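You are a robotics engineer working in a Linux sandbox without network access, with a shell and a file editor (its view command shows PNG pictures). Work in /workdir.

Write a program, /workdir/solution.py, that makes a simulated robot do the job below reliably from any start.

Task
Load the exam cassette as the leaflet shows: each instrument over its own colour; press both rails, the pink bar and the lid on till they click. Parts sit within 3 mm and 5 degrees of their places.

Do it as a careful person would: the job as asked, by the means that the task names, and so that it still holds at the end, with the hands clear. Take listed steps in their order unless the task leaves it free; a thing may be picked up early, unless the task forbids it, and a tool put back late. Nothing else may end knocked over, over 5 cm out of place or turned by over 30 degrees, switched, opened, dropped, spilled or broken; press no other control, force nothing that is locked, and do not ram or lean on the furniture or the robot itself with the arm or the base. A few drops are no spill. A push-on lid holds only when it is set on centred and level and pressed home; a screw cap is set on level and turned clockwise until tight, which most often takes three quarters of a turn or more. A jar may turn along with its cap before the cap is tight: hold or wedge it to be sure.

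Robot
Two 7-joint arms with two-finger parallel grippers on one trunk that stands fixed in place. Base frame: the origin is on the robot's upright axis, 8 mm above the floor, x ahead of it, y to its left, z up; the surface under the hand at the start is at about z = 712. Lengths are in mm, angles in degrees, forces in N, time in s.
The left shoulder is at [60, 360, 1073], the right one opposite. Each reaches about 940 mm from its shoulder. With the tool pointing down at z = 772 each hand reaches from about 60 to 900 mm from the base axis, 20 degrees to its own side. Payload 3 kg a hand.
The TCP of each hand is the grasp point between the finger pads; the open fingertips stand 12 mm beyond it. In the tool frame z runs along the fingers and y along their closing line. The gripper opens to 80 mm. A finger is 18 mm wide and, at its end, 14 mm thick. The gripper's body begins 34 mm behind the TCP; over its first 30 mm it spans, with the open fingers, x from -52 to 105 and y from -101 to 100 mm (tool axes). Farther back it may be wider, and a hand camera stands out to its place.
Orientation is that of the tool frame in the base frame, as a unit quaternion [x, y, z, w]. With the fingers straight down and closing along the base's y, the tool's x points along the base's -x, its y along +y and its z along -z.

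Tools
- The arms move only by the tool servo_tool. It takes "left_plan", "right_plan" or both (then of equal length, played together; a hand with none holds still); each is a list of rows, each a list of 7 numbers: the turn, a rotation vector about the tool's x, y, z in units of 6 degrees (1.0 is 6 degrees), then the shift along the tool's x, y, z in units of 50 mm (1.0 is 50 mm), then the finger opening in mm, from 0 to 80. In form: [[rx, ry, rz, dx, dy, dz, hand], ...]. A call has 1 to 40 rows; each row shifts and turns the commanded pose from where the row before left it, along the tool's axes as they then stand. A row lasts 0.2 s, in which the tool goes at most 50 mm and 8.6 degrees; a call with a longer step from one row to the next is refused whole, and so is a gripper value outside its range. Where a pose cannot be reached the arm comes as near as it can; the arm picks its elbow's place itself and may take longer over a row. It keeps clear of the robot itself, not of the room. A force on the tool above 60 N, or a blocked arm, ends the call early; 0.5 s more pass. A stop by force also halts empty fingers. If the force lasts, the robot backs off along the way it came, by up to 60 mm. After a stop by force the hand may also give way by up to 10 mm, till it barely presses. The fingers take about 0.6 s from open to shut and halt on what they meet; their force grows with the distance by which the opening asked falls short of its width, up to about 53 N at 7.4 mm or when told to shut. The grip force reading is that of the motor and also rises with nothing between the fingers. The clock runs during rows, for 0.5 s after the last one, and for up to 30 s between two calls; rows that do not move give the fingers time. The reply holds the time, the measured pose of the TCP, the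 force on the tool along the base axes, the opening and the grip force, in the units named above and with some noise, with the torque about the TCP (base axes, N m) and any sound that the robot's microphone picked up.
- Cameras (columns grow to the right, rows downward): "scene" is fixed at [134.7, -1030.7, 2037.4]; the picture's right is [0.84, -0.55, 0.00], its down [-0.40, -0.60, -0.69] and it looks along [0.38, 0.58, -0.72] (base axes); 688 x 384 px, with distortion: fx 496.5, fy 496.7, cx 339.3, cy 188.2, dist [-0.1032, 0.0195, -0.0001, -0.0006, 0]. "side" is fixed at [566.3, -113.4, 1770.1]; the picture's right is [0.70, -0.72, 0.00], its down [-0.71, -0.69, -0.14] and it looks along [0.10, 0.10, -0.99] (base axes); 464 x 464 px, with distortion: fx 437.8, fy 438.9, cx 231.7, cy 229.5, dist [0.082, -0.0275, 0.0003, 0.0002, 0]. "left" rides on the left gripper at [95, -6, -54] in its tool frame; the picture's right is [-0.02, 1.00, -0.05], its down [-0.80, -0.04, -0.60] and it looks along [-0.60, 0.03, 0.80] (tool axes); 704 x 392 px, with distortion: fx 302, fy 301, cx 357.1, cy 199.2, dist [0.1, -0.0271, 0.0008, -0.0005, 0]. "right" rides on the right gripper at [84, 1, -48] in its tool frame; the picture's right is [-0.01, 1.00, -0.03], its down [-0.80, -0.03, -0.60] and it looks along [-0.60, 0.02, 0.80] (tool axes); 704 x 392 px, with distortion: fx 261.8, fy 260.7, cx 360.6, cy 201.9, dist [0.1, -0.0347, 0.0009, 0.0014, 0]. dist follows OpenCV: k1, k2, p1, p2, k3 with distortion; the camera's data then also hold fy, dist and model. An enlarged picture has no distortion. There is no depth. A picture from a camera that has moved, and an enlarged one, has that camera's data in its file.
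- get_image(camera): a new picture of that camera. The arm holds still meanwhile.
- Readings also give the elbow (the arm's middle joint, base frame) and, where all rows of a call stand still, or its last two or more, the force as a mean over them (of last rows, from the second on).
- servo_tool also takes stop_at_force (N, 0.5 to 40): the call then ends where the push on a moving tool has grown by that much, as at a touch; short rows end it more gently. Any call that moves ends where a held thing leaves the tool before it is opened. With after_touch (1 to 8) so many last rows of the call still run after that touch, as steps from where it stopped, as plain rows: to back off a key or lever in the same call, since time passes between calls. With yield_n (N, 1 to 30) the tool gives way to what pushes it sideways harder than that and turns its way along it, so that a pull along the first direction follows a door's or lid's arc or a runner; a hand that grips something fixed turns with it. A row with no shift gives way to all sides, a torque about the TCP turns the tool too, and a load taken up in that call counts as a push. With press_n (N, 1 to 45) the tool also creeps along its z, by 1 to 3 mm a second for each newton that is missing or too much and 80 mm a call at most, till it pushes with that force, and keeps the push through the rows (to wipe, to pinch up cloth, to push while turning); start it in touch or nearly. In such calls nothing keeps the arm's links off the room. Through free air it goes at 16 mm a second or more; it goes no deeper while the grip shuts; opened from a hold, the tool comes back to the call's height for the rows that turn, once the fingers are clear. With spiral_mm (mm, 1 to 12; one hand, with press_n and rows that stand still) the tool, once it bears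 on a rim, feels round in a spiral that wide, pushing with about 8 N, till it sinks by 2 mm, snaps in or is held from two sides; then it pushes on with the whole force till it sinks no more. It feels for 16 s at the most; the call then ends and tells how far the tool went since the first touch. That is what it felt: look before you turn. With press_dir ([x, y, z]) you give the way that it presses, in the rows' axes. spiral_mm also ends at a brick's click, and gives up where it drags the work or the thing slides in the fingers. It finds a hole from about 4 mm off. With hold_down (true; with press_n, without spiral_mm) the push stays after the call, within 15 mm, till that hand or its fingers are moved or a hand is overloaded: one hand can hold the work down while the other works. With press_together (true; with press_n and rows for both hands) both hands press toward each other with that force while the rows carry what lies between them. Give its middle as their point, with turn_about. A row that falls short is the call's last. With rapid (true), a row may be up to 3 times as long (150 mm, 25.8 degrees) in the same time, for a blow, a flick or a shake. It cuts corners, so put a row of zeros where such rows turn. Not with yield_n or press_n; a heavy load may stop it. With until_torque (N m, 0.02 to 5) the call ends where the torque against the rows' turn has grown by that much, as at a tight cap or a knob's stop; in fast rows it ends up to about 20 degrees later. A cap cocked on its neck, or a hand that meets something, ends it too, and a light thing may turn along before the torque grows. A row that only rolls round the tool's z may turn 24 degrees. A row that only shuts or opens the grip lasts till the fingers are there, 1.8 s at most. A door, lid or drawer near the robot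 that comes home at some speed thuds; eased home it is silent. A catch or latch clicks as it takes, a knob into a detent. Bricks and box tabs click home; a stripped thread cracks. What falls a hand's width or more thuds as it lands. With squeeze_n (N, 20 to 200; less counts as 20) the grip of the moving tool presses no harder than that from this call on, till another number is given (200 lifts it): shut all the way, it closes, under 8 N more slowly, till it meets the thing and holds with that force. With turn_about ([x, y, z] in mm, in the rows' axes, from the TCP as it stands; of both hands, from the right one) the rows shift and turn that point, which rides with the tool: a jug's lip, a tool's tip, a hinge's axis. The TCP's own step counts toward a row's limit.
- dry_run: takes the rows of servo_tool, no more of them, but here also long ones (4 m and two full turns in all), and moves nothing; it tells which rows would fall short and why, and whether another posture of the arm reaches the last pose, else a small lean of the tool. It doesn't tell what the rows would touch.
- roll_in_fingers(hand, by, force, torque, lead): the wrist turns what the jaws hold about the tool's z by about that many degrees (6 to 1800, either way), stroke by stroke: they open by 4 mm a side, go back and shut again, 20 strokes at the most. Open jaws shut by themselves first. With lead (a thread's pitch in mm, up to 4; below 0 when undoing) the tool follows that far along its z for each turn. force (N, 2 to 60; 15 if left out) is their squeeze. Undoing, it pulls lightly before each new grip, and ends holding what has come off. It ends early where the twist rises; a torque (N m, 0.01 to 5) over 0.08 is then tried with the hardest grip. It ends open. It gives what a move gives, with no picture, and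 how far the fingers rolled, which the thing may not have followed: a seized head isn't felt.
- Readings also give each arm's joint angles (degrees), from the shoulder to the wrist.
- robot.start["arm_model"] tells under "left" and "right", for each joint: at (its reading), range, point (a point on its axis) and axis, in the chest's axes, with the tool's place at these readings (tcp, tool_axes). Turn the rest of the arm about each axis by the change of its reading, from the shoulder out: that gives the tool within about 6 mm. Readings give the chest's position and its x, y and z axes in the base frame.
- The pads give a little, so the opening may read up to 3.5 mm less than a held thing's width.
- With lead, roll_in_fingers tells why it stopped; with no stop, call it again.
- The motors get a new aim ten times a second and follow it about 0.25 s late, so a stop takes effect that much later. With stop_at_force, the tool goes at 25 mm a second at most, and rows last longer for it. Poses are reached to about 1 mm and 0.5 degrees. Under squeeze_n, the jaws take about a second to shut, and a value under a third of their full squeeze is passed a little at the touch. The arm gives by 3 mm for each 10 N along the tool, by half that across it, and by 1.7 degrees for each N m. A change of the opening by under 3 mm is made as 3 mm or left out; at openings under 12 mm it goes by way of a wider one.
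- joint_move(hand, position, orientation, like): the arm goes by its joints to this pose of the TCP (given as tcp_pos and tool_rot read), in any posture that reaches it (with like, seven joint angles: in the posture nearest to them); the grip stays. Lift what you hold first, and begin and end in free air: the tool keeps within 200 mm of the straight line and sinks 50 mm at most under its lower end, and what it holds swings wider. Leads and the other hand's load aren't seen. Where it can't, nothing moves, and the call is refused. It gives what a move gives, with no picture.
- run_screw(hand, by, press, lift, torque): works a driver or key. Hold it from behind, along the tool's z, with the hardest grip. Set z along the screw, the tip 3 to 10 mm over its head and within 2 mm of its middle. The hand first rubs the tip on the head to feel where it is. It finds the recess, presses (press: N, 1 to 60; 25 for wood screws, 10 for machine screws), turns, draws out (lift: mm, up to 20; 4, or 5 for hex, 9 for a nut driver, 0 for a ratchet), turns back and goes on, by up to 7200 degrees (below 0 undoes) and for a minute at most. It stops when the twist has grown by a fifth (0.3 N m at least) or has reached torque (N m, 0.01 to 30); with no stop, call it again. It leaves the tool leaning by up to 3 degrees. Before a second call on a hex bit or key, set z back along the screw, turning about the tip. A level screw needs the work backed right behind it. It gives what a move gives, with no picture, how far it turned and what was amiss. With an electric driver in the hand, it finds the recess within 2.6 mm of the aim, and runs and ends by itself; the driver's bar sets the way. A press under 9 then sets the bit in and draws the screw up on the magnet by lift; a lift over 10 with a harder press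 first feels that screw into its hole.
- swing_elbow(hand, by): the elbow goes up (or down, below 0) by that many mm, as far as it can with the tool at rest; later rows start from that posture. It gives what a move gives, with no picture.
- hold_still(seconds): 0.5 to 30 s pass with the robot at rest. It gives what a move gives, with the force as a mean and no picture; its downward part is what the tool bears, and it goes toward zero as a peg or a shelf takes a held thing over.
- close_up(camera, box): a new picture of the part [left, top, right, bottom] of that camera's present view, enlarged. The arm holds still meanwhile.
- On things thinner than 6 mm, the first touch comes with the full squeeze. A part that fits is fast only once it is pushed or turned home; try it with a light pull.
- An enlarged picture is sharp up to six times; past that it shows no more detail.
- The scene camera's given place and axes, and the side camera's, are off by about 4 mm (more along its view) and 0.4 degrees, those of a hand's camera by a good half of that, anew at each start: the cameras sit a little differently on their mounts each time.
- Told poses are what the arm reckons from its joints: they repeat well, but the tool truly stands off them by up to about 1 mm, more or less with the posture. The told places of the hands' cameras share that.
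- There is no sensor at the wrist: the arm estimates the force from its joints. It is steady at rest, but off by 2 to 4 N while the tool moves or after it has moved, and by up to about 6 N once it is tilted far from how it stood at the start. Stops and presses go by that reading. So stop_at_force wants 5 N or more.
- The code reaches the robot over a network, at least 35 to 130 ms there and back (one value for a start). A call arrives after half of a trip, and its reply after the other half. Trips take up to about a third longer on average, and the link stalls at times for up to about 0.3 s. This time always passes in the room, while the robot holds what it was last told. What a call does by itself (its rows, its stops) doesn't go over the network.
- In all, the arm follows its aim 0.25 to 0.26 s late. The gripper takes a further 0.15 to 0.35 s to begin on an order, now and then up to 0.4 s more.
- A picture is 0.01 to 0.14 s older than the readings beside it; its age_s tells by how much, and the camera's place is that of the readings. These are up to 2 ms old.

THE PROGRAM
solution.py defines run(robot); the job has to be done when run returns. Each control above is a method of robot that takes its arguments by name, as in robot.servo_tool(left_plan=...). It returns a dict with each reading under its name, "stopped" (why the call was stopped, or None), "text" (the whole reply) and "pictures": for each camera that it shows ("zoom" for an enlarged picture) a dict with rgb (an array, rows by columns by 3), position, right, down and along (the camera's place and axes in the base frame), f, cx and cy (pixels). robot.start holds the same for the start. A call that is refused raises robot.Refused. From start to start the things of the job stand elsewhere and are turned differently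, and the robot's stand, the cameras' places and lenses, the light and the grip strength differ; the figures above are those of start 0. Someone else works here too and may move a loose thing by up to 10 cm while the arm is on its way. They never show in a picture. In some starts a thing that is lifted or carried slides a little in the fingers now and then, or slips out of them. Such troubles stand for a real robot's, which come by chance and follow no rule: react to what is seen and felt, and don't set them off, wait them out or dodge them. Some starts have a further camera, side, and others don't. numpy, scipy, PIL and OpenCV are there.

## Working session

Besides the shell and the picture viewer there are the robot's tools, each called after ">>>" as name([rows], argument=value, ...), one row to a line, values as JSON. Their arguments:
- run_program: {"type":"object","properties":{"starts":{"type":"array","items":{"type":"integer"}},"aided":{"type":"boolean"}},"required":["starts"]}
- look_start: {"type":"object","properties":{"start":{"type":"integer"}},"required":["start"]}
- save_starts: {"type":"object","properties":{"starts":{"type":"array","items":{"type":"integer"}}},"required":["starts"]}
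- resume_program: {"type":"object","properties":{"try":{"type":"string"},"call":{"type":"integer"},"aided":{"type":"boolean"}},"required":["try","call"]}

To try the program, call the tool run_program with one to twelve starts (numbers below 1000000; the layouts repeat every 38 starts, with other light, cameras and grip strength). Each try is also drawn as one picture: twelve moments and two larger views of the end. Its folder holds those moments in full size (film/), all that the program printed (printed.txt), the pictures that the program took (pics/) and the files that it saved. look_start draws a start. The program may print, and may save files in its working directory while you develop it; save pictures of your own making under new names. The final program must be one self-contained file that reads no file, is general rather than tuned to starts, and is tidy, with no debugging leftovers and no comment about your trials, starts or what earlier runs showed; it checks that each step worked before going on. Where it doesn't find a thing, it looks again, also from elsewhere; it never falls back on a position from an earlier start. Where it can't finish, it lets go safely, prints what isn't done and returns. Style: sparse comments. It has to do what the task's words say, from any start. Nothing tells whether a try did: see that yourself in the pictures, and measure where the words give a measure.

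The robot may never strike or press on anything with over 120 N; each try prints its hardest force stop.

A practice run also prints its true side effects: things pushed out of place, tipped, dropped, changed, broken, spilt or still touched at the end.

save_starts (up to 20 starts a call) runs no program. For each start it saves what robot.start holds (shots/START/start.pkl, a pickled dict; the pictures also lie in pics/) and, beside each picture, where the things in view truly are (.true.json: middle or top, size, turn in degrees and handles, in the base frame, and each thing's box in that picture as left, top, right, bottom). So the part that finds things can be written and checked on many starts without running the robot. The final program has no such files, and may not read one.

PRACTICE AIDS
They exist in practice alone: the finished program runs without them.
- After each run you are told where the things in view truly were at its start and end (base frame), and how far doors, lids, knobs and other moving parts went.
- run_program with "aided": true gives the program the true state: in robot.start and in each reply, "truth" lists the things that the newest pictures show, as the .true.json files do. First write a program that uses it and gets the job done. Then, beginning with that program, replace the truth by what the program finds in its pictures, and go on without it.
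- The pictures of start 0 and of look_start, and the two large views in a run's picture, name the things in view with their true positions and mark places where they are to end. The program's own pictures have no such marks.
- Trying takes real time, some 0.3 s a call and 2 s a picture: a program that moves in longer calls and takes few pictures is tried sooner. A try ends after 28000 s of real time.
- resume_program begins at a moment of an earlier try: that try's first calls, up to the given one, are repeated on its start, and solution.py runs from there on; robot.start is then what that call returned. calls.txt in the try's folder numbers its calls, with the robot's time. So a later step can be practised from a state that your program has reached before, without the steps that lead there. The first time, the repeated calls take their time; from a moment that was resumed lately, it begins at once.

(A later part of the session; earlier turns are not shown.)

```bash
cd /workdir && cat src/d_fit.py src/e_parts.py
```

```text
# ---------------------------------------------------------------- fitting shapes to pictures

def line(a, b, outward, count, kind=0):
    """Edge samples between a and b, as rows of point, tangent, outward direction and kind."""
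    a, b = vec(*a), vec(*b)
    points = a + (np.arange(count)[:, None] + 0.5) / count * (b - a)
    return np.hstack([points, np.tile([*unit(b - a), *outward, kind], (count, 1))])


def frame(centre, a, b, counts, kind=0, sense=1):
    """Edge samples round a level rectangle with half sides a and b."""
    c, rows = vec(*centre), []
    for s in (-1, 1):
        rows.append(line(c + vec(-0.85 * a, s * b, 0), c + vec(0.85 * a, s * b, 0), Y * s * sense, counts[0], kind))
        rows.append(line(c + vec(s * a, -0.85 * b, 0), c + vec(s * a, 0.85 * b, 0), X * s * sense, counts[1], kind))
    return np.vstack(rows)


def box(low, high):
    """A convex block, as rows (normal, offset) of its faces."""
    return np.column_stack([np.vstack([np.eye(3), -np.eye(3)]), [*high, *-vec(*low)]])


def hidden(blocks, eye, points, beyond=1.0):
    """Which of the sight lines from eye to points pass through a block."""
    result = np.zeros(len(points), bool)
    for block in blocks:
        rate = (points - eye) @ block[:, :3].T
        t = (block[:, 3] - block[:, :3] @ eye) / np.where(abs(rate) < 1e-9, 1e-9, rate)
        enter = np.where(rate <= -1e-9, t, 0).max(1)
        leave = np.where(rate > -1e-9, t, beyond).min(1)
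        result |= enter < np.minimum(leave, beyond) - 1e-4
    return result


def finger(opening):
    """The blocks of the finger on the tool's +y side."""
    y = opening / 2
    taper = [*unit(vec(0, 1, 0.55)), unit(vec(0, 1, 0.55)) @ vec(0, y + 15, -6)]
    return [box((-9, y - 0.7, -7), (9, y + 15, TIP)), np.vstack([box((-11, y + 6, -45), (11, y + 27, -5)), taper])]


def in_sight(view, points, covers=()):
    """Which points the view shows, given the fingers and covers, a list of (blocks, pose)."""
    if view.tool is not None:
        blocks = [block + vec(0, 0, 0, 0.7) for block in finger(view.gap)]
        covers = [*covers, (blocks, view.tool), (blocks, view.tool * HALF_TURN)]
    seen = view.shows(points)
    for blocks, pose in covers:
        seen &= ~hidden(blocks, pose.local(view.pose.p), pose.local(points))
    return seen


class Match:
    """Where one view shows the edges of a shape, sought within window mm of their places."""

    def __init__(self, view, shape, pose, window, covers=(), offset=Pose()):
        pose = pose * offset
        edges = shape.edges(pose.local(view.pose.p), pose.R[2])
        edges = edges[in_sight(view, pose(edges[:, :3]), covers)]
        self.view, self.points, self.kind = view, offset(edges[:, :3]), edges[:, 9].astype(int)
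        places = pose(edges[:, :3])
        uv = view.project(places)
        self.normal = unit(view.project(places + edges[:, 3:6] @ pose.R.T * 0.2) - uv)[:, ::-1] * vec(1, -1)
        outward = view.project(places + edges[:, 6:9] @ pose.R.T * 0.2) - uv
        self.normal *= np.where((outward * self.normal).sum(1) < 0, -1, 1)[:, None]
        self.pixel = view.pose.local(places)[:, 2] / view.lens["f"]
        self.target, self.found = uv, np.zeros(len(uv), bool)
        if len(uv):
            self.search(shape.contrast(view, pose), uv, window)

    def search(self, contrast, uv, window):
        span = np.maximum(window / self.pixel, 3)
        t = np.linspace(-1, 1, 2 * int(np.clip(span.max() * 1.2, 10, 45)) + 1)
        offsets = t * span[:, None]
        normal = self.normal[:, None]
        spots = uv[:, None] + offsets[..., None] * normal
        inner, outer = self.view.sample(spots - 1.5 * normal), self.view.sample(spots + 1.5 * normal)
        strength = contrast(inner, outer, self.kind, window <= 1)
        best = (strength * (1 - 0.4 * t * t)).argmax(1)[:, None]
        peak = np.take_along_axis(strength, best, 1)
        weight = np.clip(strength - 0.6 * peak, 0, None) * (abs(offsets - np.take_along_axis(offsets, best, 1)) < 4)
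        shift = (weight * offsets).sum(1) / (weight.sum(1) + 1e-9)
        self.target = uv + shift[:, None] * self.normal
        self.found = (peak[:, 0] > 0.04) & (abs(t[best[:, 0]]) < 0.99)

    def misses(self, pose, scale=1.0):
        gaps = self.view.project(pose(self.points * scale)) - self.target
        return ((gaps * self.normal).sum(1) * self.pixel)[self.found]


def all_misses(matches, pose, scale=1.0):
    return np.concatenate([match.misses(pose, scale) for match in matches])


def solve(misses, x, give, width):
    """Robust Gauss-Newton steps; give is how far each unknown is expected to be from zero."""
    for _ in range(4):
        r = misses(x)
        J = np.column_stack([(misses(x + step) - r) / 1e-3 for step in np.eye(len(x)) * 1e-3])
        w = 0.5 / (1 + (r / width) ** 2) ** 2
        x = x - np.linalg.solve(J.T @ (J * w[:, None]) + np.diag(give ** -2.0), J.T @ (w * r) + x * give ** -2.0)
    return x


def agreement(matches, pose):
    """The share of the visible edges that the views show at their places."""
    hits = sum((abs(m.misses(pose)) < np.maximum(0.5, m.pixel[m.found])).sum() for m in matches)
    return hits / max(sum(len(m.found) for m in matches), 20)


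def match_all(shape, pose, views, window, covers=()):
    covers = [*covers, *shape.covers(pose)] if hasattr(shape, "covers") else covers
    return [Match(view, member, pose, window, covers, offset) for view in views for member, offset in shape.members]


def fit(shape, poses, views, give, covers=(), enough=0.8, windows=(6, 4, 2.5, 1.5, 0.8)):
    """The pose at which the views show the shape best, sought from each of poses, and how well they do."""
    best, most = None, 0
    for pose in poses:
        upright = Pose(pose.p, axes(pose.x, Z))
        roll, x = upright.inv() * pose, np.zeros(6)
        for window in windows:
            matches = match_all(shape, pose, views, window, covers)
            x = solve(lambda v: all_misses(matches, upright.nudged(v) * roll), x, vec(*give), window * 0.6)
            pose = upright.nudged(x) * roll
        share = agreement(matches, pose)
        if share > most + 0.02:
            best, most = pose, share
        if most >= enough:
            break
    return best, most


# ---------------------------------------------------------------- the kit (mm at scale 1)

COLOURS = {"red": (0.90, 0.24, 0.26), "orange": (1.20, 0.70, 0.28), "yellow": (1.25, 1.10, 0.28),
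           "green": (0.35, 0.85, 0.50), "blue": (0.32, 0.58, 1.10), "purple": (0.70, 0.48, 1.00),
           "black": (0.20, 0.20, 0.21), "white": (1.25, 1.25, 1.27)}
PALETTE = np.array(list(COLOURS.values()))
SLOTS = (np.arange(8) - 3.5) * 24
RAIL_Y, FLOOR, RIM = 42.5, 4.0, 38.0


class Marks:
    """Edges on a surface; steps gives, for each kind, the change of colour toward the inside."""

    def __init__(self, rows, scale=1.0, steps=None):
        self.rows, self.steps = np.vstack(rows), steps
        self.rows[:, :3] *= scale

    def edges(self, eye, up):
        return self.rows

    def contrast(self, view, pose):
        if self.steps is None:
            return lambda inner, outer, kind, fine: norm(inner - outer)
        return lambda inner, outer, kind, fine: ((inner - outer) * unit(self.steps)[kind][:, None]).sum(-1)


class Slots(Marks):
    def edges(self, eye, up):
        return self.rows[((eye - self.rows[:, :3]) * self.rows[:, 6:9]).sum(1) > -8]


def finger_pads(gap):
    rows = []
    for s in (-1, 1):
        y = s * (gap / 2 + vec(1.5, 7, 8, 8.7, 9.8))
        rows += [line((8.7, y[4], -4), (8.7, y[4], 6), Y * s, 14), line((-6, y[3], -5.6), (6, y[3], -5.6), Y * s, 10),
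                 line((8.7, y[0], 9.5), (8.7, y[2], 9.5), Z, 8), line((-8.7, y[0], -5.6), (-8.7, y[1], -5.6), -Z, 8)]
    return Marks(rows, steps=-np.ones((1, 3)))


class Part:
    """A part, known by the coloured body that the fingers take: they close along its y, and its z is up."""
    OUTLINE, LIT_OUTLINE, CREASE = range(3)
    shades, tolerance, plain = (0.35, 1.35), 0.17, 0.75
    rolls = (0,)
    turns = (Pose(), HALF_TURN)
    squeeze, play, distance, drop = 200, 14, 240, 0
    clicks, clicked, pressed = True, False, False
    pose = origin = seat = None

    def __init__(self, scale, seats):
        self.scale = scale
        self.half = vec(*self.size) * scale
        self.stand = self.half[2]
        self.seats = [level(vec(*place) * scale, yaw) for *place, yaw in seats]
        self.members = [(self, Pose())]
        self.hull = cloud(-self.half, self.half)

    def off_colour(self, rgb, colour=None, shades=None):
        colour = self.colour if colour is None else colour
        shade = np.clip(rgb @ colour / (colour @ colour), *(shades or self.shades))
        return norm(rgb - shade[..., None] * colour)

    def likeness(self, rgb, colour=None):
        return np.exp(-(self.off_colour(rgb, colour) / (self.tolerance * norm(rgb) + 0.03)) ** 2)

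    def spine(self, pose):
        return pose(np.outer(np.linspace(-0.9, 0.9, 41), self.half * (self.half == self.half.max())))

    def contrast(self, view, pose):
        body = view.colour_at(self.spine(pose))
        body = body[self.likeness(body) > 0.2]
        colour = unit(np.median(body, 0)) * np.percentile(norm(body), 75) if len(body) > 5 else self.colour

        def contrast(inner, outer, kind, fine):
            outlines = [self.off_colour(outer, colour, shades) - self.off_colour(inner, colour, shades) * (1 if fine else 1.6)
                        for shades in (self.shades, (0.85, 1.5))]
            strength = np.choose(kind[:, None], [*outlines, (inner - outer)[..., 1]])
            return strength if fine else strength * (self.likeness(inner, colour) > 0.3)
        return contrast

    def settled(self, pose):
        """The plainest of the poses in which the part looks the same."""
        return pose * HALF_TURN if self.pose is not None and pose.x @ self.pose.x < 0 else pose

    def grasps(self, pose, holds):
        """Ways to take the part from above, as (cost, tool pose, width), the plainest first."""
        face = max((pose.z, -pose.z, pose.y, -pose.y), key=lambda normal: normal[2])
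        width, height = self.half[1:] if abs(face @ pose.z) > 0.5 else self.half[:0:-1]
        roll = swing(face, axes(pose.x, Z)[:, 2])
        options = []
        for share, way, tilt, (rank, hold) in itertools.product((0, 0.35, 0.7, 1) if norm(roll) > 4 else (1,), (1, -1),
                                                                range(-42, 43, 7), enumerate(holds)):
            over = Pose(pose.p, axes(pose.x * way, turn(roll * share) @ face))
            grip = Pose((hold * self.scale, 0, TIP - min(self.depth, height - 2)), FACING_DOWN @ turn(Y * tilt))
            options.append((max(tilt / 10, -tilt / 6) + 0.6 * rank + share * norm(roll) / 8, over * grip, 2 * width))
        return sorted(options, key=first)


class Prism(Part):
    """A body made of convex outlines in x and z, drawn out along y."""
    rounding, samples_across = 0, 3

    def __init__(self, scale, seats):
        super().__init__(scale, seats)
        outline, pieces = self.profile()
        w = self.half[1] - self.rounding
        self.blocks = []
        for piece in pieces:
            corners, normals = self.sides(piece)
            faces = np.column_stack([normals, (corners * normals).sum(1)])
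            self.blocks.append(np.vstack([faces, [*Y, w], [*-Y, w]]) - vec(0, 0, 0, 0.1))
        rows = []
        corners, normals = self.sides(outline)
        for a, b, n, before in zip(corners, np.roll(corners, -1, 0), normals, np.roll(normals, 1, 0)):
            runs = [(a + Y * w * s, b + Y * w * s, Y * s) for s in (-1, 1)]
            if np.cross(n, before) @ Y > 0:
                runs.append((a - Y * w, a + Y * w, before))
            for start, end, other in runs:
                count = self.samples_across if other is before else int(norm(end - start) / 5) + 1
                samples = line(start, end, unit(n + other), count)
                rows.append(np.hstack([samples, np.tile([*n, *other], (len(samples), 1))]))
        self.rows = np.vstack(rows)

    def profile(self):
        outline = vec((-1, -1), (1, -1), (1, 1), (-1, 1)) * (self.half[::2] - self.rounding)
        return outline, [outline]

    @staticmethod
    def sides(outline):
        corners = np.insert(np.array(outline, float), 1, 0, axis=1)
        return corners, unit(np.cross(Y, np.roll(corners, -1, 0) - corners))

    def edges(self, eye, up):
        """The outline, and the creases where a face lit from above meets a shaded one."""
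        points, tangent, outward = self.rows[:, :3], self.rows[:, 3:6], self.rows[:, 6:9]
        faces = self.rows[:, 10:].reshape(-1, 2, 3)
        light = faces @ up
        facing = np.where(light < -0.25, -1, np.einsum("nfc,nc->nf", faces, unit(eye - points)))
        aside = unit(np.cross(points - eye, tangent))
        aside *= np.sign((aside * outward).sum(1))[:, None]
        lit = light[np.arange(len(light)), facing.argmax(1)] > 0.5
        rim = facing.prod(1) < 0
        free = rim & ~hidden(self.blocks, eye, points + 0.6 * aside, 9)
        step = light[:, 0] - light[:, 1]
        keep = np.where(rim, free | lit, (facing.min(1) > 0.15) & (abs(step) > 0.35))
        keep &= ~hidden(self.blocks, eye, points)
        places = points + self.rounding * np.where(rim[:, None], aside, outward)
        darker = np.where(rim[:, None], aside, (faces[:, 1] - faces[:, 0]) * np.sign(step)[:, None])
        kind = np.where(free, np.where(lit, self.LIT_OUTLINE, self.OUTLINE), self.CREASE)
        return np.column_stack([places, tangent, darker, kind])[keep]


class Rail(Prism):
    name, colour, size = "rail", vec(0.14, 0.72, 0.72), (103, 6, 9.5)
    rolls = (0, 90, -90, 115, -115, 180)
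    depth, holds = 5, (0, 24, -24, 48, -48, 72, -72)

    def __init__(self, scale):
        super().__init__(scale, [(0, y, FLOOR + 9.5, 0) for y in (RAIL_Y, -RAIL_Y)])

    def profile(self):
        notch = vec((7, 9.5), (4, 5.5), (4, 0.5), (-4, 0.5), (-4, 5.5), (-7, 9.5))
        top = np.vstack([[(103, 0.5), (103, 5.5), (103, 9.5)], *[notch + (x, 0) for x in SLOTS[::-1]],
                         [(-103, 9.5), (-103, 5.5), (-103, 0.5)]]) * self.scale
        foot = vec((-103, -9.5), (103, -9.5)) * self.scale
        return [*foot, *top[2:-2]], [[*foot, top[0], top[-1]], *top.reshape(-1, 6, 2)]


class Bar(Prism):
    name, colour, size = "pink bar", vec(1.1, 0.62, 0.82), (103, 7, 5.5)
    rounding, samples_across, tolerance, rolls = 1.2, 20, 0.13, (0, 90, 25, -25)
    depth, holds, plain = 2.5, (32, 45, 0), 0.92

    def __init__(self, scale):
        super().__init__(scale, [(0, 0, 29.5, 0)])

    def edges(self, eye, up):
        rows = super().edges(eye, up)
        return rows[(rows[:, 9] != self.CREASE) | (abs(rows[:, 3]) > 0.5)]

    def settled(self, pose):
        return super().settled(pose.turned(pose.x * 180) if pose.z[2] < 0 else pose)


class Lid(Prism):
    name, colour, size = "lid", vec(0.42, 0.70, 0.62), (7, 28, 9)
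    rounding, samples_across, tolerance, play = 2.5, 10, 0.11, 20
    depth, holds = 6.5, (0,)

    def __init__(self, scale):
        super().__init__(scale, [(0, 0, RIM + 12, 90)])
        slots = [frame((x, y, -9), 26.7, 2.8, (5, 2)) for x in (-49.8, 49.8) for y in np.arange(-88, 89, 16)]
        self.members.append((Slots(slots, scale), Pose()))
        self.stand = 19 * scale
        self.hull = np.vstack([self.hull, cloud(vec(-96.5, -110.5, -19) * scale, vec(96.5, 110.5, -9) * scale, 10)])


class Instrument(Part):
    size = (33.8, 5.8, 5.8)
    squeeze, play, distance, clicks = 30, 7, 160, False
    depth, holds, turns = 3, (0, 16, -16), (Pose(),)

    def __init__(self, scale, colour, slot):
        super().__init__(scale, [(slot, 0, FLOOR + 13.4, 90)])
        self.name, self.colour = colour + " instrument", vec(*COLOURS[colour]) * (1.6 if colour == "black" else 1)
        self.shades = {"white": (0.72, 1.4), "black": (0.12, 1.12)}.get(colour, (0.45, 1.3))
        self.drop = 24 if abs(slot) == SLOTS[-1] else 8
        shaft = vec(78, 3, 3) * scale
        self.blocks = [box(-self.half, self.half), box(-shaft, shaft)]
        self.hull = np.vstack([self.hull, cloud(-shaft, shaft)])

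    def edges(self, eye, up):
        length, radius, _ = self.half
        toward = unit(eye * vec(0, 1, 1))
        aside = np.cross(X, toward)
        rows = []
        for s in (-1, 1):
            rim = radius * unit(s * aside + toward * radius / norm(eye[1:]))
            rows.append(line(rim - X * length * 0.8, rim + X * length * 0.8, s * aside, 30))
            end = X * s * length + toward * radius * 0.62
            shoulder = X * s * length * 0.83 + toward * radius
            end = max(end, shoulder, key=lambda point: s * unit(point - eye)[0])
            rows.append(line(end - aside * 1.5, end + aside * 1.5, X * s, 10))
        return np.vstack(rows)

    def settled(self, pose):
        return super().settled(Pose(pose.p, axes(pose.x, Z)))

    def slide(self, views, pose):
        """How far along its axis from pose the views show the handle's ends, and how clearly they do."""
        cue = unit(self.colour - (self.colour.mean() if np.ptp(self.colour) > 0.1 else 0.6))
        shifts, steps, weights = np.arange(-18, 18.1, 0.25), [], []
        for view in views:
            eye = pose.local(view.pose.p)
            rows = self.edges(eye, Z)
            rows = rows[abs(rows[:, 6]) > 0.5]
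            inner, outer = (pose((rows[:, :3] + rows[:, 6:9] * s)[:, None] + shifts[:, None] * X) for s in (-1, 1))
            steps.append((view.colour_at(inner) - view.colour_at(outer)) @ cue * (view.shows(inner) & view.shows(outer)))
            weights.append((1 - unit(rows[:, :3] - eye)[:, 0] ** 2) ** 2)
        step = np.average(np.vstack(steps), 0, np.concatenate(weights))
        clearness = np.convolve(step, np.ones(7) / 7, "same") * (1 - (shifts / 28) ** 2)
        shift = shifts[clearness.argmax()]
        return shift * (1 if abs(shift) > 3.5 else min(1, 2.5 * np.max(weights))), clearness.max()

    def bedded(self, views, seat):
        """The instrument's pose, if the views show bare metal in both its notches and its handle between them."""
        necks = np.array([view.colour_at(seat(grid((-46, -43, -40, 40, 43, 46), [0], [2]) * self.scale)) for view in views])
        metal = (necks[..., 0] > 0.65 * necks[..., 1]).reshape(-1, 3).sum(1).min() >= 2
        coloured = min(np.median(self.likeness(view.colour_at(self.spine(seat)))) for view in views) > 0.1
        shift, clearness = self.slide(views, seat)
        return seat + seat.x * shift if metal and coloured and clearness > 0.05 and abs(shift) < 3.2 else None


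class Cassette:
    """The open cassette with what has been put into it. Its origin is under the middle of its floor."""

    def __init__(self, pose, scale, order):
        self.pose, self.scale, self.order = pose, scale, order
        self.contents = []
        a, b, h = vec(107, 93, RIM) * scale
        sides = [((-a, -b, 0), (a, 3 - b, h)), ((-a, b - 3, 0), (a, b, h)), ((-a, -b, 0), (3 - a, b, h)),
                 ((a - 3, -b, 0), (a, b, h)), ((-a, -10, 0), (12 - a, 10, h - 6)), ((a - 12, -10, 0), (a, 10, h - 6))]
        self.blocks = [box(*side) for side in sides]
        self.hull = np.vstack([cloud((*low[:2], high[2]), high) for low, high in sides])

    def rim(self):
        return self.pose(self.hull)

    def filling(self):
        return self.pose(np.vstack([Z * FLOOR] + [part.seat(part.hull) for part in self.contents]))

    def is_free(self, place):
        return all(norm(flat(part.seat.p - place)) > 5 for part in self.contents)

    @property
    def members(self):
        rows = [frame((x, 0, FLOOR), 8.05, 27.05, (2, 7), i) for i, x in enumerate(SLOTS) if self.is_free(X * x * self.scale)]
        for y in (-RAIL_Y, RAIL_Y):
            if self.is_free(Y * y * self.scale):
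                rows += [frame((0, y, FLOOR), 93, 6.4, (14, 1), 8), frame((0, y, FLOOR), 90.8, 4.2, (14, 1), 8, -1)]
        steps = np.vstack([PALETTE[self.order] - vec(0.70, 0.73, 0.77), vec(-0.6, -0.1, -0.1)])
        printed = [(Marks(rows, self.scale, steps), Pose())] if rows else []
        return printed + [(part, part.seat) for part in self.contents if part.clicks]

    def covers(self, pose):
        return [(self.blocks, pose)] + [(part.blocks, pose * part.seat) for part in self.contents]
```

```bash
cd /workdir && cat src/f_find.py; cat dev/debug.py
```

```text
# ---------------------------------------------------------------- searching pictures

CELL = 2


def ground_map(view, centre, reach):
    """The view as seen from straight above, on the level of centre."""
    steps = np.arange(-reach, reach + 1, CELL)
    points = centre + steps[None, :, None] * X + steps[:, None, None] * Y
    seen = in_sight(view, points.reshape(-1, 3)).reshape(len(steps), -1, 1)
    return points, np.where(seen, view.colour_at(points), 1)


def crossing(views, points):
    """The point nearest to the sight lines from the views through the points, and its distance from them."""
    across = [np.eye(3) - np.outer(ray, ray) for ray in unit(np.array(points) - [view.pose.p for view in views])]
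    point = np.linalg.lstsq(sum(across), sum(a @ p for a, p in zip(across, points)), rcond=None)[0]
    return point, max(norm(a @ (point - p)) for a, p in zip(across, points))


def spot_strip(view, centre, reach):
    """The empty cassette, if the view shows its row of eight colours."""
    points, rgb = ground_map(view, centre + Z * FLOOR, reach)
    labels = (unit(rgb) @ unit(PALETTE[:7]).T).argmax(-1)
    blobs = []
    for label in range(6):
        _, _, stats, middles = cv2.connectedComponentsWithStats((labels == label).astype(np.uint8))
        areas = stats[:, cv2.CC_STAT_AREA] * CELL ** 2
        blobs += [points[0, 0] + vec(*middle, 0) * CELL for middle in middles[(areas > 400) & (areas < 1400)]]
    samples = SLOTS[:, None, None] * X + grid((-4, 4), (-20, 0, 20), [FLOOR])
    best, least = None, 0.33
    for a, b in itertools.permutations(blobs, 2):
        apart = int(round(norm(b - a) / 23.2))
        scale = norm(b - a) / max(apart, 1) / 24
        if apart < 2 or b[1] > a[1] or not 0.85 < scale < 1.1:
            continue
        for slot in SLOTS[:8 - apart]:
            pose = level(a - unit(b - a) * slot * scale - Z * FLOOR, heading(b - a))
            colours = view.colour_at(pose(samples * scale))
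            costs = norm(colours[:, :, None] * PALETTE.mean() / colours.mean() - PALETTE).mean(1)
            slots, order = linear_sum_assignment(costs)
            if costs[slots, order].mean() < least:
                best, least = Cassette(pose, scale, order), costs[slots, order].mean()
    return best


def spot(view, part, centre, reach, count=3):
    """Level poses, with scores, at which the view shows a streak of the part's colour and size."""
    points, rgb = ground_map(view, centre, reach)
    like = part.likeness(rgb).astype(np.float32)
    _, width, length = np.sort(part.half)
    end, flank = int(length / CELL), int(round((2.2 * width - 2.5) / CELL))
    middle = ((len(like) - 1) / 2,) * 2
    scores, yaws = np.zeros_like(like), np.zeros_like(like)
    for yaw in np.arange(0, 180, 280 / length):
        matrix = cv2.getRotationMatrix2D(middle, yaw, 1)
        turned = cv2.warpAffine(like, matrix, like.shape)
        body, cap = cv2.blur(turned, (2 * end + 1, 3)), cv2.blur(turned, (7, 5))
        beside = (np.roll(body, flank, 0) + np.roll(body, -flank, 0)) / 2
        beyond = np.maximum(np.roll(cap, end + 5, 1), np.roll(cap, -end - 5, 1))
        score = cv2.warpAffine(body - beside - 0.4 * beyond, matrix, like.shape, flags=cv2.WARP_INVERSE_MAP)
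        yaws[score > scores] = yaw
        scores = np.maximum(scores, score)
    found = []
    while len(found) < count and scores.max() > 0.12:
        peak = np.unravel_index(scores.argmax(), scores.shape)
        found.append((scores[peak], level(points[peak], yaws[peak] + 90 * (part.half[1] == length))))
        scores[(abs(level(points[peak], yaws[peak]).local(points)) < (1.3 * length, 16, 1)).all(-1)] = 0
    return found


def guesses(part, views, centre, reach):
    """Rough poses of the part from the streaks that two views have in common."""
    pairs = itertools.product(*[spot(view, part, centre, reach) for view in views])
    for (_, a), (_, b) in sorted(pairs, key=lambda pair: sum(norm(pose.p - centre) / 100 - score for score, pose in pair)):
        b = b * HALF_TURN if a.x @ b.x < 0 else b
        middle, gap = crossing(views, [a.p, b.p])
        if gap < 12 and abs(middle[2] - centre[2]) < 45 and a.x @ b.x > 0.85:
            back, front = (crossing(views, [a(X * x), b(X * x)])[0] for x in (-part.half[0], part.half[0]))
            for roll, along in itertools.product(part.rolls, (a.x + b.x, front - back)):
                yield Pose(middle, axes(along, Z) @ turn(X * roll))




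# ---- development only
import pickle, sys, traceback
np.set_printoptions(suppress=True, linewidth=200, precision=1)
LOG = dict(shots=[], fits=[], joints=[]); OUT = []; CALLS = [0]; JOB = [None]
_print = print
def say(*a): OUT.append(f'[{CALLS[0]}] ' + ' '.join(str(x) for x in a))
def print(*a): say('##', *a); _print(f'[{CALLS[0]}]', *a)
def _shoot(self, tool, gap, points=None, old=Camera.shoot):
    v = old(self, tool, gap, points); CALLS[0] += 1; v.n = CALLS[0]
    LOG['shots'].append(dict(n=v.n, side=self.name, pic={a: b for a, b in v.lens.items() if a != 'rgb'}, p=tool.p, R=tool.R, gap=gap, fix=v.fix, zoom=points is not None))
    return v
Camera.shoot = _shoot
def _read(self, reply, old=Arm.read):
    if hasattr(self, 'pose'): CALLS[0] += 1
    old(self, reply)
    extra = [l[:170] for l in reply['text'].split('\n') if not l.startswith(('left_', 'right_', 'chest', 'clock', 'left joints', 'right joints')) and 'as much as was asked' not in l]
    LOG['joints'].append((CALLS[0], self.side, reply[self.side + '_joint angles'], self.pose.p, self.pose.R, reply[self.side + '_ft_force']))
    if extra and CALLS[0]: say('  text', self.side, extra, 'gap', self.gap)
Arm.read = _read
def _feel(self, pose, step=5, old=Arm.feel):
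    r = old(self, pose, step); say('  feel', self.side, sys._getframe(1).f_code.co_name, round(r, 1), 'STOP' if self.stopped else '', (self.pose.p - pose.p) @ JOB[0].home.R); return r
Arm.feel = _feel
def _settle(self, pose, within=0.4, old=Arm.settle):
    n = CALLS[0]; old(self, pose, within); say('  settle', CALLS[0] - n, ' '.join(f'{v:.2f}' for v in (*pose.local(self.pose.p), turn_of(self.pose.R @ pose.R.T)[2])))
Arm.settle = _settle
def _press(self, force, old=Arm.press):
    z = self.pose.p[2]; old(self, force); say('  press', force, round(self.pose.p[2] - z, 1), self.clicked, LOG['joints'][-1][-1])
Arm.press = _press
def _fingers(self, opening, squeeze=200, old=Arm.fingers):
    p = self.pose; old(self, opening, squeeze); say('  fingers', self.side, round(opening, 1), self.gap, p.local(self.pose.p), turn_of(self.pose.R @ p.R.T))
Arm.fingers = _fingers
def fit(shape, poses, views, give, covers=(), old=fit, **kw):
    used = []
    def gen():
        for p in poses: used.append(p); yield p
    pose, share = old(shape, gen(), views, give, covers, **kw)
    shape = getattr(shape, 'part', shape); name = getattr(shape, 'name', 'cassette'); who = sys._getframe(1).f_code.co_name
    d = used[0].inv() * pose if pose is not None else Pose()
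    say('  fit', who, name, [v.n for v in views], f'{share:.2f} x{len(used)}', d.p, turn_of(d.R))
    LOG['fits'].append(dict(who=who, name=name, views=[v.n for v in views], share=share, starts=[(p.p, p.R) for p in used], pose=pose and (pose.p, pose.R), give=give, kw=kw, k=shape.scale,
                            covers=[(b, p.p, p.R) for b, p in covers], contents=[(c.name, c.seat.p, c.seat.R) for c in getattr(shape, 'contents', [])]))
    return pose, share
def _slide(self, views, pose, old=Instrument.slide):
    r = old(self, views, pose); who = sys._getframe(1).f_code.co_name; say('  slide', who, self.name, [v.n for v in views], f'{r[0]:.1f} {r[1]:.2f}')
    LOG['fits'].append(dict(who=who, name=self.name, views=[v.n for v in views], share=r[1], starts=[(pose.p, pose.R)], pose=(pose.p + pose.x * r[0], pose.R), k=self.scale, covers=[])); return r
Instrument.slide = _slide
def _wrap(name, before=None, after=None):
    old = getattr(Job, name)
    def f(self, *a):
        if before: say(name, *before(self, *a))
        r = old(self, *a)
        if after: say(name, *after(self, r, *a))
        return r
    setattr(Job, name, f)
def _loc(j, pose): return 'none' if pose is None else f'{j.home.local(pose.p)} yaw {heading(pose.x) - heading(j.home.x):.0f} tilt {np.degrees(np.arccos(min(1, pose.z[2]))):.0f}'
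_wrap('calibrate', after=lambda j, r, arm, _: (arm.side, r and (r.pose.p, round(heading(r.pose.x), 2), round(r.scale, 4), r.order), arm.camera.fix))
_wrap('survey', after=lambda j, r: [f'\n      {p.name} {_loc(j, p.pose)}' for p in j.parts])
_wrap('pick', lambda j, p, arm, tool, w: (p.name, _loc(j, p.pose), f'strain {arm.strain(tool):.1f}', arm.side, 'lean', round(norm(arm.twist(tool)[0])), 'yaw', round(arm.twist(tool)[1]), 'at', tool.local(p.pose.p)))
_wrap('seat_under', after=lambda j, r, p: (p.name, bool(r), *min(((j.cassette.pose.local(p.pose.p) - s.p, turn_of((j.cassette.pose * s * w).R.T @ p.pose.R)) for s in p.seats for w in p.turns), key=lambda e: norm(e[0]) + norm(e[1]))))
_wrap('set_aside', lambda j, p: (p.name,)); _wrap('hand_over', lambda j, a: (a.side,))
_wrap('fetch_cassette', after=lambda j, r: (r, _loc(j, j.cassette.pose)))
_wrap('return_cassette', after=lambda j, r: (r, _loc(j, j.cassette.pose)))
_wrap('let_go', lambda j, arm, play: (arm.load.name, _loc(j, arm.pose * arm.hold)))
_wrap('do', lambda j: (JOB.__setitem__(0, j) or '',))
def _score(robot):
    j = JOB[0]; T = {}; k = j.cassette.scale
    for cam in robot.start['pictures']:
        for t in robot.get_image(camera=cam).get('truth') or []: T[t['name'], tuple(t['centre'])] = t
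    get = lambda n: [t for t in T.values() if n in t['name']]
    ref = (get('exam cassette') or get('cassette lid'))[0]; yaw = ref['yaw'] + 90; yaw = heading(j.home.y) + wrap(yaw - heading(j.home.y), 180) - 90
    z0 = ref['centre'][2] - (19 if 'exam' in ref['name'] else 45) * k
    C = level((*ref['centre'][:2], z0), yaw); worst = []
    want = [(n, (x, 10 * (n == 'mirror'), 17.4)) for n, x in zip('mirror explorer gauge curette excavator packer applicator paddle'.split(), SLOTS)]
    for n, p in want + [('rail', (0, 42.5, 13.5)), ('rail', (0, -42.5, 13.5)), ('bar', (0, 0, 29.5)), ('lid', (0, 0, 45))]:
        e = min([(round(float(norm(C.local(vec(*t['centre'])) - vec(*p) * k)), 1), round(abs(wrap(t['yaw'] - yaw, 90)))) for t in get(n)], default=(-1, 0)); worst.append((*e, n))
    say('SCORE', *sorted(worst)[::-1][:2], 'yaw', max(w[1] for w in worst), 'unseen', sum(w[0] < 0 for w in worst), 'home', j.home.local(C.p)[:2])
def run(robot, old=run):
    try:
        old(robot)
        if robot.start.get('truth'): _score(robot)
    finally:
        open('trace.txt', 'w').write('\n'.join(OUT) + '\n'); pickle.dump(LOG, open('log.pkl', 'wb'))
```

```bash
cd /workdir && sed -n 1,420p src/g_job.py
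```

```text
# ---------------------------------------------------------------- knowing where things are

FREE, PLANAR, IN_HAND = (9, 9, 9, 15, 8, 8), (9, 9, 0.01, 0.01, 0.01, 5), (6, 0.5, 3, 1, 6, 0.7)
SLIDES = grid((0, 4), (0, 10, -10, 22, -22), (0, 8, -8))


class Bench:
    """The two arms, and what their cameras have shown of the kit."""

    def __init__(self, robot):
        self.arms = [Arm(robot, "right"), Arm(robot, "left")]
        self.busy, self.cassette, self.home, self.parts = None, None, None, []
        self.floor = 800

    def other(self, arm):
        return self.arms[arm is self.arms[0]]

    def go(self, arm, pose):
        if self.busy is not arm:
            self.other(arm).park(self.floor)
            self.busy = arm
        if arm.wound_up and not arm.load:
            arm.park(self.floor)
        arm.travel(pose, self.floor)

    def look(self, targets, distance, yaws):
        """One view of each target, all taken by the arm and from the side that suit best."""
        options = []
        for arm, yaw in itertools.product(self.arms, yaws):
            strains, poses = zip(*[arm.view_pose(target, distance, yaw, self.floor) for target in targets])
            change = abs(arm.twist(arm.pose)[1] - arm.twist(poses[0])[1]) / 200 + (arm is not self.busy)
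            options.append((max(strains) + change + norm(targets[0] - arm.shoulder) / 150, arm, poses))
        strain, arm, poses = min(options, key=first)
        views = []
        for pose in poses if strain < np.inf else ():
            arm.opening = 80
            self.go(arm, pose)
            views.append(arm.shoot())
        return views

    def loose(self, but=None):
        return [part for part in self.parts if part.pose is not None and part.seat is None and part is not but]

    def covers(self, but=None):
        return [(self.cassette.blocks, self.cassette.pose)] + [
            (part.blocks, self.cassette.pose * part.seat) for part in self.cassette.contents if part is not but]

    def obstacles(self, but=None):
        combs = grid((-48, -37, 37, 48), range(-16, 17, 4), [6]) * self.cassette.scale
        racks = [part.origin(combs) for part in self.parts if not part.clicks and part.origin is not None]
        return np.vstack([self.cassette.rim(), self.cassette.filling(), *racks, *[part.pose(part.hull) for part in self.loose(but)]])

    def calibrate(self, arm, rough):
        """Measures the cassette from four sides, together with how the arm's camera really sits."""
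        views, seen = [], []
        strip = rough.pose(grid((-115, 115), (-65, 65), (-10, 20)))
        for yaw, distance, lean in ((-60, 190, 0), (0, 260, 22), (60, 190, 0), (0, 170, 0)):
            yaw += heading(arm.outward(rough.pose.p) if yaw else rough.pose.y)
            self.go(arm, arm.view_pose(rough.pose.p, distance, yaw, self.floor, lean)[1])
            views.append(arm.shoot(strip))
            seen.append(spot_strip(views[-1], rough.pose.p, 180))
        sightings = [(view, found) for view, found in zip(views, seen) if found]
        if len(sightings) < 2:
            return None
        middle, _ = crossing([view for view, _ in sightings], [found.pose(Z * FLOOR) for _, found in sightings])
        view, found = sightings[-1]
        start = Pose(middle - Z * FLOOR, found.pose.R)
        size = found.scale * norm(middle - view.pose.p) / norm(found.pose(Z * FLOOR) - view.pose.p)
        fingers = arm.shoot(arm.pose(grid((-12, 12), (-62, 62), (-12, 16))))
        fingers.tool = None

        def unpack(x):
            arm.camera.fix[:] = x[5:]
            return start.nudged([*x[:3], 0, 0, x[3]]), size * (1 + x[4] / 100)

        def misses(x):
            pose, scale = unpack(x)
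            return np.concatenate([all_misses(matches, pose, scale / cassette.scale), all_misses([pads] * 3, arm.pose)])

        x = np.zeros(11)
        for window in (7, 5, 5, 3, 2, 1, 0.7):
            cassette = Cassette(*unpack(x), found.order)
            matches = match_all(cassette, cassette.pose, views, window)
            pads = Match(fingers, finger_pads(arm.gap), arm.pose, window)
            x = solve(misses, x, vec(10, 10, 15, 3, 4, 2.5, 2.5, 4, 0.25, 0.25, 0.25), window * 0.6)
        cassette = Cassette(*unpack(x), found.order)
        if agreement(matches, cassette.pose) > 0.75:
            return cassette
        arm.camera.fix[:] = 0
        return None

    def find_cassette(self):
        waiting = list(self.arms)
        for x, y in ((620, -130), (620, 130), (560, -330), (560, 330), (480, -60), (620, -130), (620, 130)):
            scout = self.arms[y > 0]
            self.go(scout, Pose((x, y, 1020), aim(0)))
            found = spot_strip(scout.shoot(), vec(x + 150, y, 725), 400)
            while found and waiting:
                self.floor = found.pose.p[2] + 70
                found = self.calibrate(waiting[0], found)
                if found:
                    waiting.pop(0)
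                    self.adopt(found)
            if not waiting:
                return
        raise Stuck("the cassette is not to be seen")

    def adopt(self, cassette):
        known = self.cassette
        if known and norm(known.pose.p - cassette.pose.p) < 4:
            pose = level((known.pose.p + cassette.pose.p) / 2, heading(known.pose.x + cassette.pose.x))
            cassette = Cassette(pose, (known.scale + cassette.scale) / 2, cassette.order)
            self.home = None
        self.cassette, self.home = cassette, self.home or cassette.pose
        self.floor = self.home.p[2] + RIM + 12

    def sweep(self, turned=0):
        """Views of the whole board."""
        stations = [(-260, -10), (-260, -150), (0, -150), (0, 0), (260, -150), (260, 20)]
        return [view for x, y in stations for view in self.look([self.home((x, y, 0))], 280, [heading(self.home.y) + turned])]

    def sightings(self, part, views):
        """The likeliest places of the part in the views, the best first."""
        height = self.home.p[2] + (part.stand if part.clicks else 12)
        found = []
        for view in views:
            eye, ray = view.pose.p, view.pose.z
            for score, pose in spot(view, part, eye + ray * (height - eye[2]) / ray[2], 280):
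                place = self.home.local(pose.p)
                printed = (abs(self.cassette.pose.local(pose.p)[:2]) < (100, 70)).all()
                on_lid = any(isinstance(lid, Lid) and norm(lid.pose.p - pose.p) < 130 for lid in self.loose(part))
                along_rack = isinstance(part, Instrument) and abs(pose.x @ self.home.x) > 0.95
                doubt = 0.6 * printed + 0.4 * on_lid + 0.3 * along_rack
                if abs(place[0]) < 520 and -300 < place[1] < 170:
                    found.append((doubt - score * (-unit(pose.p - eye)[2]) ** 0.5, pose))
        places = []
        for _, pose in sorted(found, key=first):
            if all((abs(other.local(pose.p)) > np.maximum(0.6 * part.half, 18)).any() for other in places):
                places.append(pose)
        return places

    def track_cassette(self, views, covers=(), poses=None):
        pose, share = fit(self.cassette, poses or [self.cassette.pose], views, PLANAR, covers)
        if share > 0.48:
            self.cassette.pose = pose
        return share > 0.48

    def check_cassette(self):
        cassette = self.cassette
        for distance, turned in ((210, 0), (330, 0), (330, 45), (330, -45)):
            for view in self.look([cassette.pose.p], distance, [heading(self.home.y) + turned]):
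                if self.track_cassette([view]):
                    return
                rail = Rail(cassette.scale)
                streaks = spot(view, rail, cassette.pose.p + Z * (12 if cassette.contents else FLOOR), 260)
                poses = [level((*(pose * seat.inv()).p[:2], cassette.pose.p[2]), heading(pose.x * (pose.x @ cassette.pose.x)))
                         for _, pose in streaks for seat in rail.seats]
                strip = spot_strip(view, cassette.pose.p, 260)
                if self.track_cassette([view], poses=[strip.pose] + poses if strip else poses):
                    return
        raise Stuck("the cassette is not to be seen")

    def inspect(self, part, guess, again=True):
        """Measures the part from two sides, if it lies near guess."""
        sides = [guess.p + flat(axes(guess.x, Z)[:, 1]) * part.distance * s for s in (-0.28, 0.28)]
        views = self.look(sides, part.distance, (heading(guess.x), heading(-guess.x)))
        if not views:
            return False
        if norm(guess.p - self.cassette.pose.p) < 110:
            self.track_cassette(views, [(part.blocks, guess)])
            railed = isinstance(part, Instrument) and len(self.cassette.contents) >= 2
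            pose = railed and part.bedded(views, self.cassette.pose * part.seats[0])
            if pose:
                self.note(part, pose)
                return True
        taken = [self.cassette.pose(other.seat.p) for other in self.cassette.contents if other is not part]
        starts = itertools.chain([guess], guesses(part, views, guess.p, part.half.max() + 110))
        starts = (pose for pose in starts if all(norm(pose.p - place) > 10 for place in taken))
        pose, share = fit(part, itertools.islice(starts, 30), views, FREE, self.covers(part))
        if share < 0.6 or not self.could_lie(pose):
            return False
        self.note(part, pose)
        if again and (norm(pose.p - guess.p) > 35 or abs(pose.x @ guess.x) < 0.9):
            return self.inspect(part, part.pose, False)
        for other in self.loose(part):
            if norm(other.pose.p - pose.p) < part.half[0] + 15:
                beside, share = fit(other, [other.pose], views, FREE, [*self.covers(), (part.blocks, pose)])
                if share > 0.7 and norm(beside.p - other.pose.p) < 8:
                    self.note(other, beside)
        return True

    def could_lie(self, pose):
        """Tells a part from the print on the cassette's floor."""
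        place = self.cassette.pose.local(pose.p)
        return (FLOOR + 3 if (abs(place[:2]) < (100, 80)).all() else -9) < place[2] < 70

    def note(self, part, pose):
        for twin in self.loose(part):
            if twin.name == part.name and norm(twin.pose.p - pose.p) < 16:
                twin.pose = None if part.pose is None or norm(part.pose.p - pose.p) < 16 else part.pose
        part.pose = part.settled(pose)
        if part.origin is None or norm(pose.p - part.origin.p) < 8:
            part.origin = Pose(pose.p, axes(flat(part.pose.x), Z))
        under = self.cassette.pose
        if isinstance(part, Lid) and abs(under.local(pose.p) - part.seats[0].p)[2] < 3.5 and pose.z[2] > 0.9996:
            self.cassette.pose = level((*pose.p[:2], under.p[2]), heading(pose.y * (pose.y @ under.x)))

    def locate(self, part):
        if part.pose is not None and self.inspect(part, part.pose):
            return
        for turned in (0, 50, -50):
            if any(self.inspect(part, guess) for guess in self.sightings(part, self.sweep(turned))[:4]):
                return
        raise Stuck(f"the {part.name} is not to be seen")

    def check_hold(self, arm, views, give=IN_HAND):
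        """Measures how the load sits in the fingers."""
        part = arm.load
        if isinstance(part, Instrument):
            shift, clearness = part.slide(views, arm.pose * arm.hold)
            shift *= clearness > 0.07
            arm.hold += arm.hold.x * shift
            return abs(shift) <= 3.5
        starts = (arm.pose.nudged([x, 0, z, 0, pitch, 0]) * arm.hold for z, pitch, x in SLIDES)
        pose, share = fit(part, starts, views, give, enough=part.plain, windows=(4, 2.5, 1.5, 0.8))
        if share > 0.5:
            arm.hold = arm.pose.inv() * pose
        return share > 0.5


# ---------------------------------------------------------------- the job

class Job(Bench):
    PULL = 130

    def survey(self):
        self.find_cassette()
        scale, order = self.cassette.scale, list(self.cassette.order)
        self.work = self.home * Pose(-Y * self.PULL * scale)
        instruments = [Instrument(scale, colour, SLOTS[order.index(i)]) for i, colour in enumerate(COLOURS)]
        self.parts = [Rail(scale), Rail(scale), *instruments, Bar(scale), Lid(scale)]
        views = self.sweep()
        for part in self.parts[::-1]:
            twins = sum(other.name == part.name for other in self.loose())
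            for pose in self.sightings(part, views)[twins:twins + 1]:
                part.pose = pose if part.clicks or pose.x @ self.home.y > 0 else pose * HALF_TURN

    def free_seats(self, part):
        taken = [other.seat.p for other in self.cassette.contents]
        return [seat * way for seat in part.seats for way in part.turns if all(norm(seat.p - p) > 1 for p in taken)]

    def goals(self, part, cassette):
        return [cassette * seat + Z * part.drop for seat in self.free_seats(part)]

    def clears_board(self, tool):
        return tool(HAND_CORNERS)[:, 2].min() > self.home.p[2] + 5

    def plan(self, part, pose, goals):
        """The best way to bring the part from pose to one of the goals: (cost, goal's index, arm, tool pose, width)."""
        obstacles = self.obstacles(part)
        obstacles = obstacles[np.argsort(norm(obstacles - pose.p))[:3000]]
        onward, holds = (self.best_goal, part.holds) if is_upright(pose) else (self.best_goal_passed, (72, 94))
        best = (np.inf, None, None, None, None)
        for cost, tool, width in part.grasps(pose, holds):
            if cost >= best[0]:
                break
            if not self.clears_board(tool):
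                continue
            cost += 4 * max(0, -clearance(tool, obstacles, width + 5))
            for arm in self.arms:
                taking = cost + arm.strain(tool) + 0.4 * (arm is not self.busy)
                if taking < best[0]:
                    placing, index = onward(arm, tool.inv() * pose, goals)
                    best = min(best, (taking + placing, index, arm, tool, width), key=first)
        return best

    def best_goal(self, arm, hold, goals):
        """The (cost, index) of the goal that suits this hold best."""
        rim = self.cassette.rim()
        costs = []
        for rank, goal in enumerate(goals):
            tool = goal * hold.inv()
            strain = arm.strain(tool) if self.clears_board(tool) else np.inf
            costs.append(strain + 0.1 * rank if strain < np.inf and clearance(tool, rim) > 3 else np.inf)
        return min(zip(costs, itertools.count()), default=(np.inf, None))

    def best_goal_passed(self, giver, hold, goals):
        """The same for a load that goes by way of the other hand."""
        (giving, taking), taker = self.passing(giver, hold), self.other(giver)
        cost, index = self.best_goal(taker, taking.inv() * giving * hold, goals)
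        return cost + giver.strain(giving) + taker.strain(taking), index

    def spots(self, part):
        """Free places on the board from which one arm can take the part to its seat."""
        scale = self.cassette.scale
        places = [self.home * Pose((x * side * scale, y * scale, part.stand))
                  for y in (-173, -135) for x in (232, 280) for side in (-1, 1)]
        room = abs(part.hull).max(0)[:2] + (5, 22)
        if isinstance(part, (Instrument, Lid)):
            places = [other.origin for other in self.parts if type(other) is type(part) and other.origin is not None]
            room[1] -= 12
        places.sort(key=lambda pose: norm(pose.p - part.pose.p))
        others = np.vstack([other.pose(other.hull) for other in self.loose(part)] + [self.work(self.cassette.hull)])
        rated = [(round(self.plan(part, pose, self.goals(part, self.work))[0] / 2, 0), pose) for pose in places
                 if not (abs(pose.local(others)[:, :2]) < room).all(1).any()]
        return [pose * way for cost, pose in sorted(rated, key=first) if cost < np.inf for way in part.turns]

    def pick(self, part, arm, tool, width):
        grip = part.pose.inv() * tool
        room = clearance(tool, self.obstacles(part), width + 5)
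        arm.opening = width + np.clip(5 + room, 5, part.play)
        self.go(arm, tool + Z * 40)
        pose, share = fit(part, [part.pose], [arm.shoot()], PLANAR, self.covers(), windows=(3, 1.5, 0.8))
        if share < 0.45:
            raise Mishap(f"the {part.name} is no longer where it was")
        tool = pose * grip
        arm.move(tool + axes(tool.y, Z)[:, 2] * 20)
        short = arm.feel(tool)
        if short > 7:
            raise Mishap(f"something is in the way of the {part.name}")
        if arm.stopped:
            arm.move(arm.pose + Z * 0.7)
        elif abs(short) > 0.6:
            arm.move(tool)
        opening = arm.opening
        arm.fingers(0, part.squeeze)
        if not -2.5 < arm.gap - width < 4:
            arm.fingers(opening)
            raise Mishap(f"the fingers missed the {part.name}")
        arm.carry(part, pose)

    def let_go(self, arm, play):
        part = arm.load
        part.pose = arm.pose * arm.hold
        arm.fingers(arm.gap + play)
        self.withdraw(arm)

    def withdraw(self, arm):
        arm.move(arm.raised(arm.pose, self.floor), 12)

    def put_down(self, arm, goal):
        self.go(arm, goal * arm.hold.inv() + Z * 25)
        self.check_hold(arm, [arm.shoot()])
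        arm.move(goal * arm.hold.inv() + Z * 14)
        arm.feel(goal * arm.hold.inv() + Z * -6, 2)
        self.let_go(arm, arm.load.play)

    def passing(self, giver, hold):
        """Poses of both tools at which the other hand takes the load by its other two faces."""
        near = self.home(-Y * 150)
        middle = vec(near[0] - near[1] * self.home.x[0] / self.home.x[1], 0, self.floor + 62)
        down = unit(-Y * giver.sign - Z)
        top = unit(-Y * giver.sign + Z)
        R = axes(np.cross(top if hold.z[1] > -0.5 else -top, down), down)
        tool = Pose(middle - R @ hold.p, R)
        return tool, self.taking(tool * hold, tool.x, top)

    def taking(self, pose, away, top):
        face = max((pose.z, -pose.z, pose.y, -pose.y), key=lambda normal: normal @ top)
        over = Pose(pose.p, axes(-pose.x * (pose.x @ away), face))
        return over * Pose((48 * self.cassette.scale, 0, TIP - 3.5), FACING_DOWN)

    def hand_over(self, giver):
        """Gives the load a quarter turn by passing it to the other hand."""
        part, taker = giver.load, self.other(giver)
        self.withdraw(giver)
        self.check_hold(giver, [giver.shoot()], (6, 0.5, 3, 15, 6, 0.7))
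        giving, taking = self.passing(giver, giver.hold)
        self.go(giver, giving)
        self.busy, taker.opening = None, 40
        taker.travel(taking * Pose((60, 0, -110)), self.floor)
        taker.move(taking * Pose(-Z * 50), 25)
        self.check_hold(giver, [giver.shoot(), taker.shoot()], (6, 3, 3, 15, 6, 2))
        taking = self.taking(giver.pose * giver.hold, giver.pose.x, -taking.z)
        taker.move(taking * Pose(-Z * 25))
        if taker.feel(taking) < 3:
            taker.fingers(0)
        if not 8 < taker.gap < 2 * part.half[1:].max() + 2:
            taker.fingers(40)
            taker.move(taking * Pose((60, 0, -110)), 25)
            raise Mishap(f"the other hand missed the {part.name}")
        taker.carry(part, giver.pose * giver.hold)
        giver.fingers(45)
        giver.move(giver.pose * Pose(-Z * 35))
        giver.move(giver.pose * Pose((60, 0, -90)), 25)
        return taker

    def take(self, part, goals):
        """Picks the part up for one of the goals, if it can; gives the arm that holds it and the goal's index."""
        _, index, arm, tool, width = self.plan(part, part.pose, goals)
        if arm:
            self.pick(part, arm, tool, width)
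            arm = arm if is_upright(part.pose) else self.hand_over(arm)
        return arm, index

    def set_aside(self, part):
        spots = self.spots(part)
        if part.pose.z[2] < -0.7:
            spots = [spot * Pose(Z * (part.half[1] - part.stand), turn(X * roll)) for spot in spots for roll in (90, -90)]
        arm, index = self.take(part, spots)
        if not arm:
            raise Stuck(f"the {part.name} is out of reach")
        self.put_down(arm, spots[index])

    def hover(self, arm, seat, height):
        self.go(arm, self.cassette.pose * seat * arm.hold.inv() + Z * height)
        return self.measure(arm, seat)

    def measure(self, arm, seat, points=None):
        """Measures the load and its seat, and gives the tool pose that joins them."""
        view = arm.shoot(points)
        if not self.check_hold(arm, [view]):
            raise Mishap(f"the {arm.load.name} sits badly in the fingers")
        if not isinstance(arm.load, Lid) and not self.track_cassette([view], [(arm.load.blocks, arm.pose * arm.hold)]):
            raise Mishap("the cassette is no longer where it was")
        return self.cassette.pose * seat * arm.hold.inv()

    def lay_in(self, arm, seat):
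        """Lowers an instrument over its notches as far as there is room for the fingers."""
        part = arm.load
```

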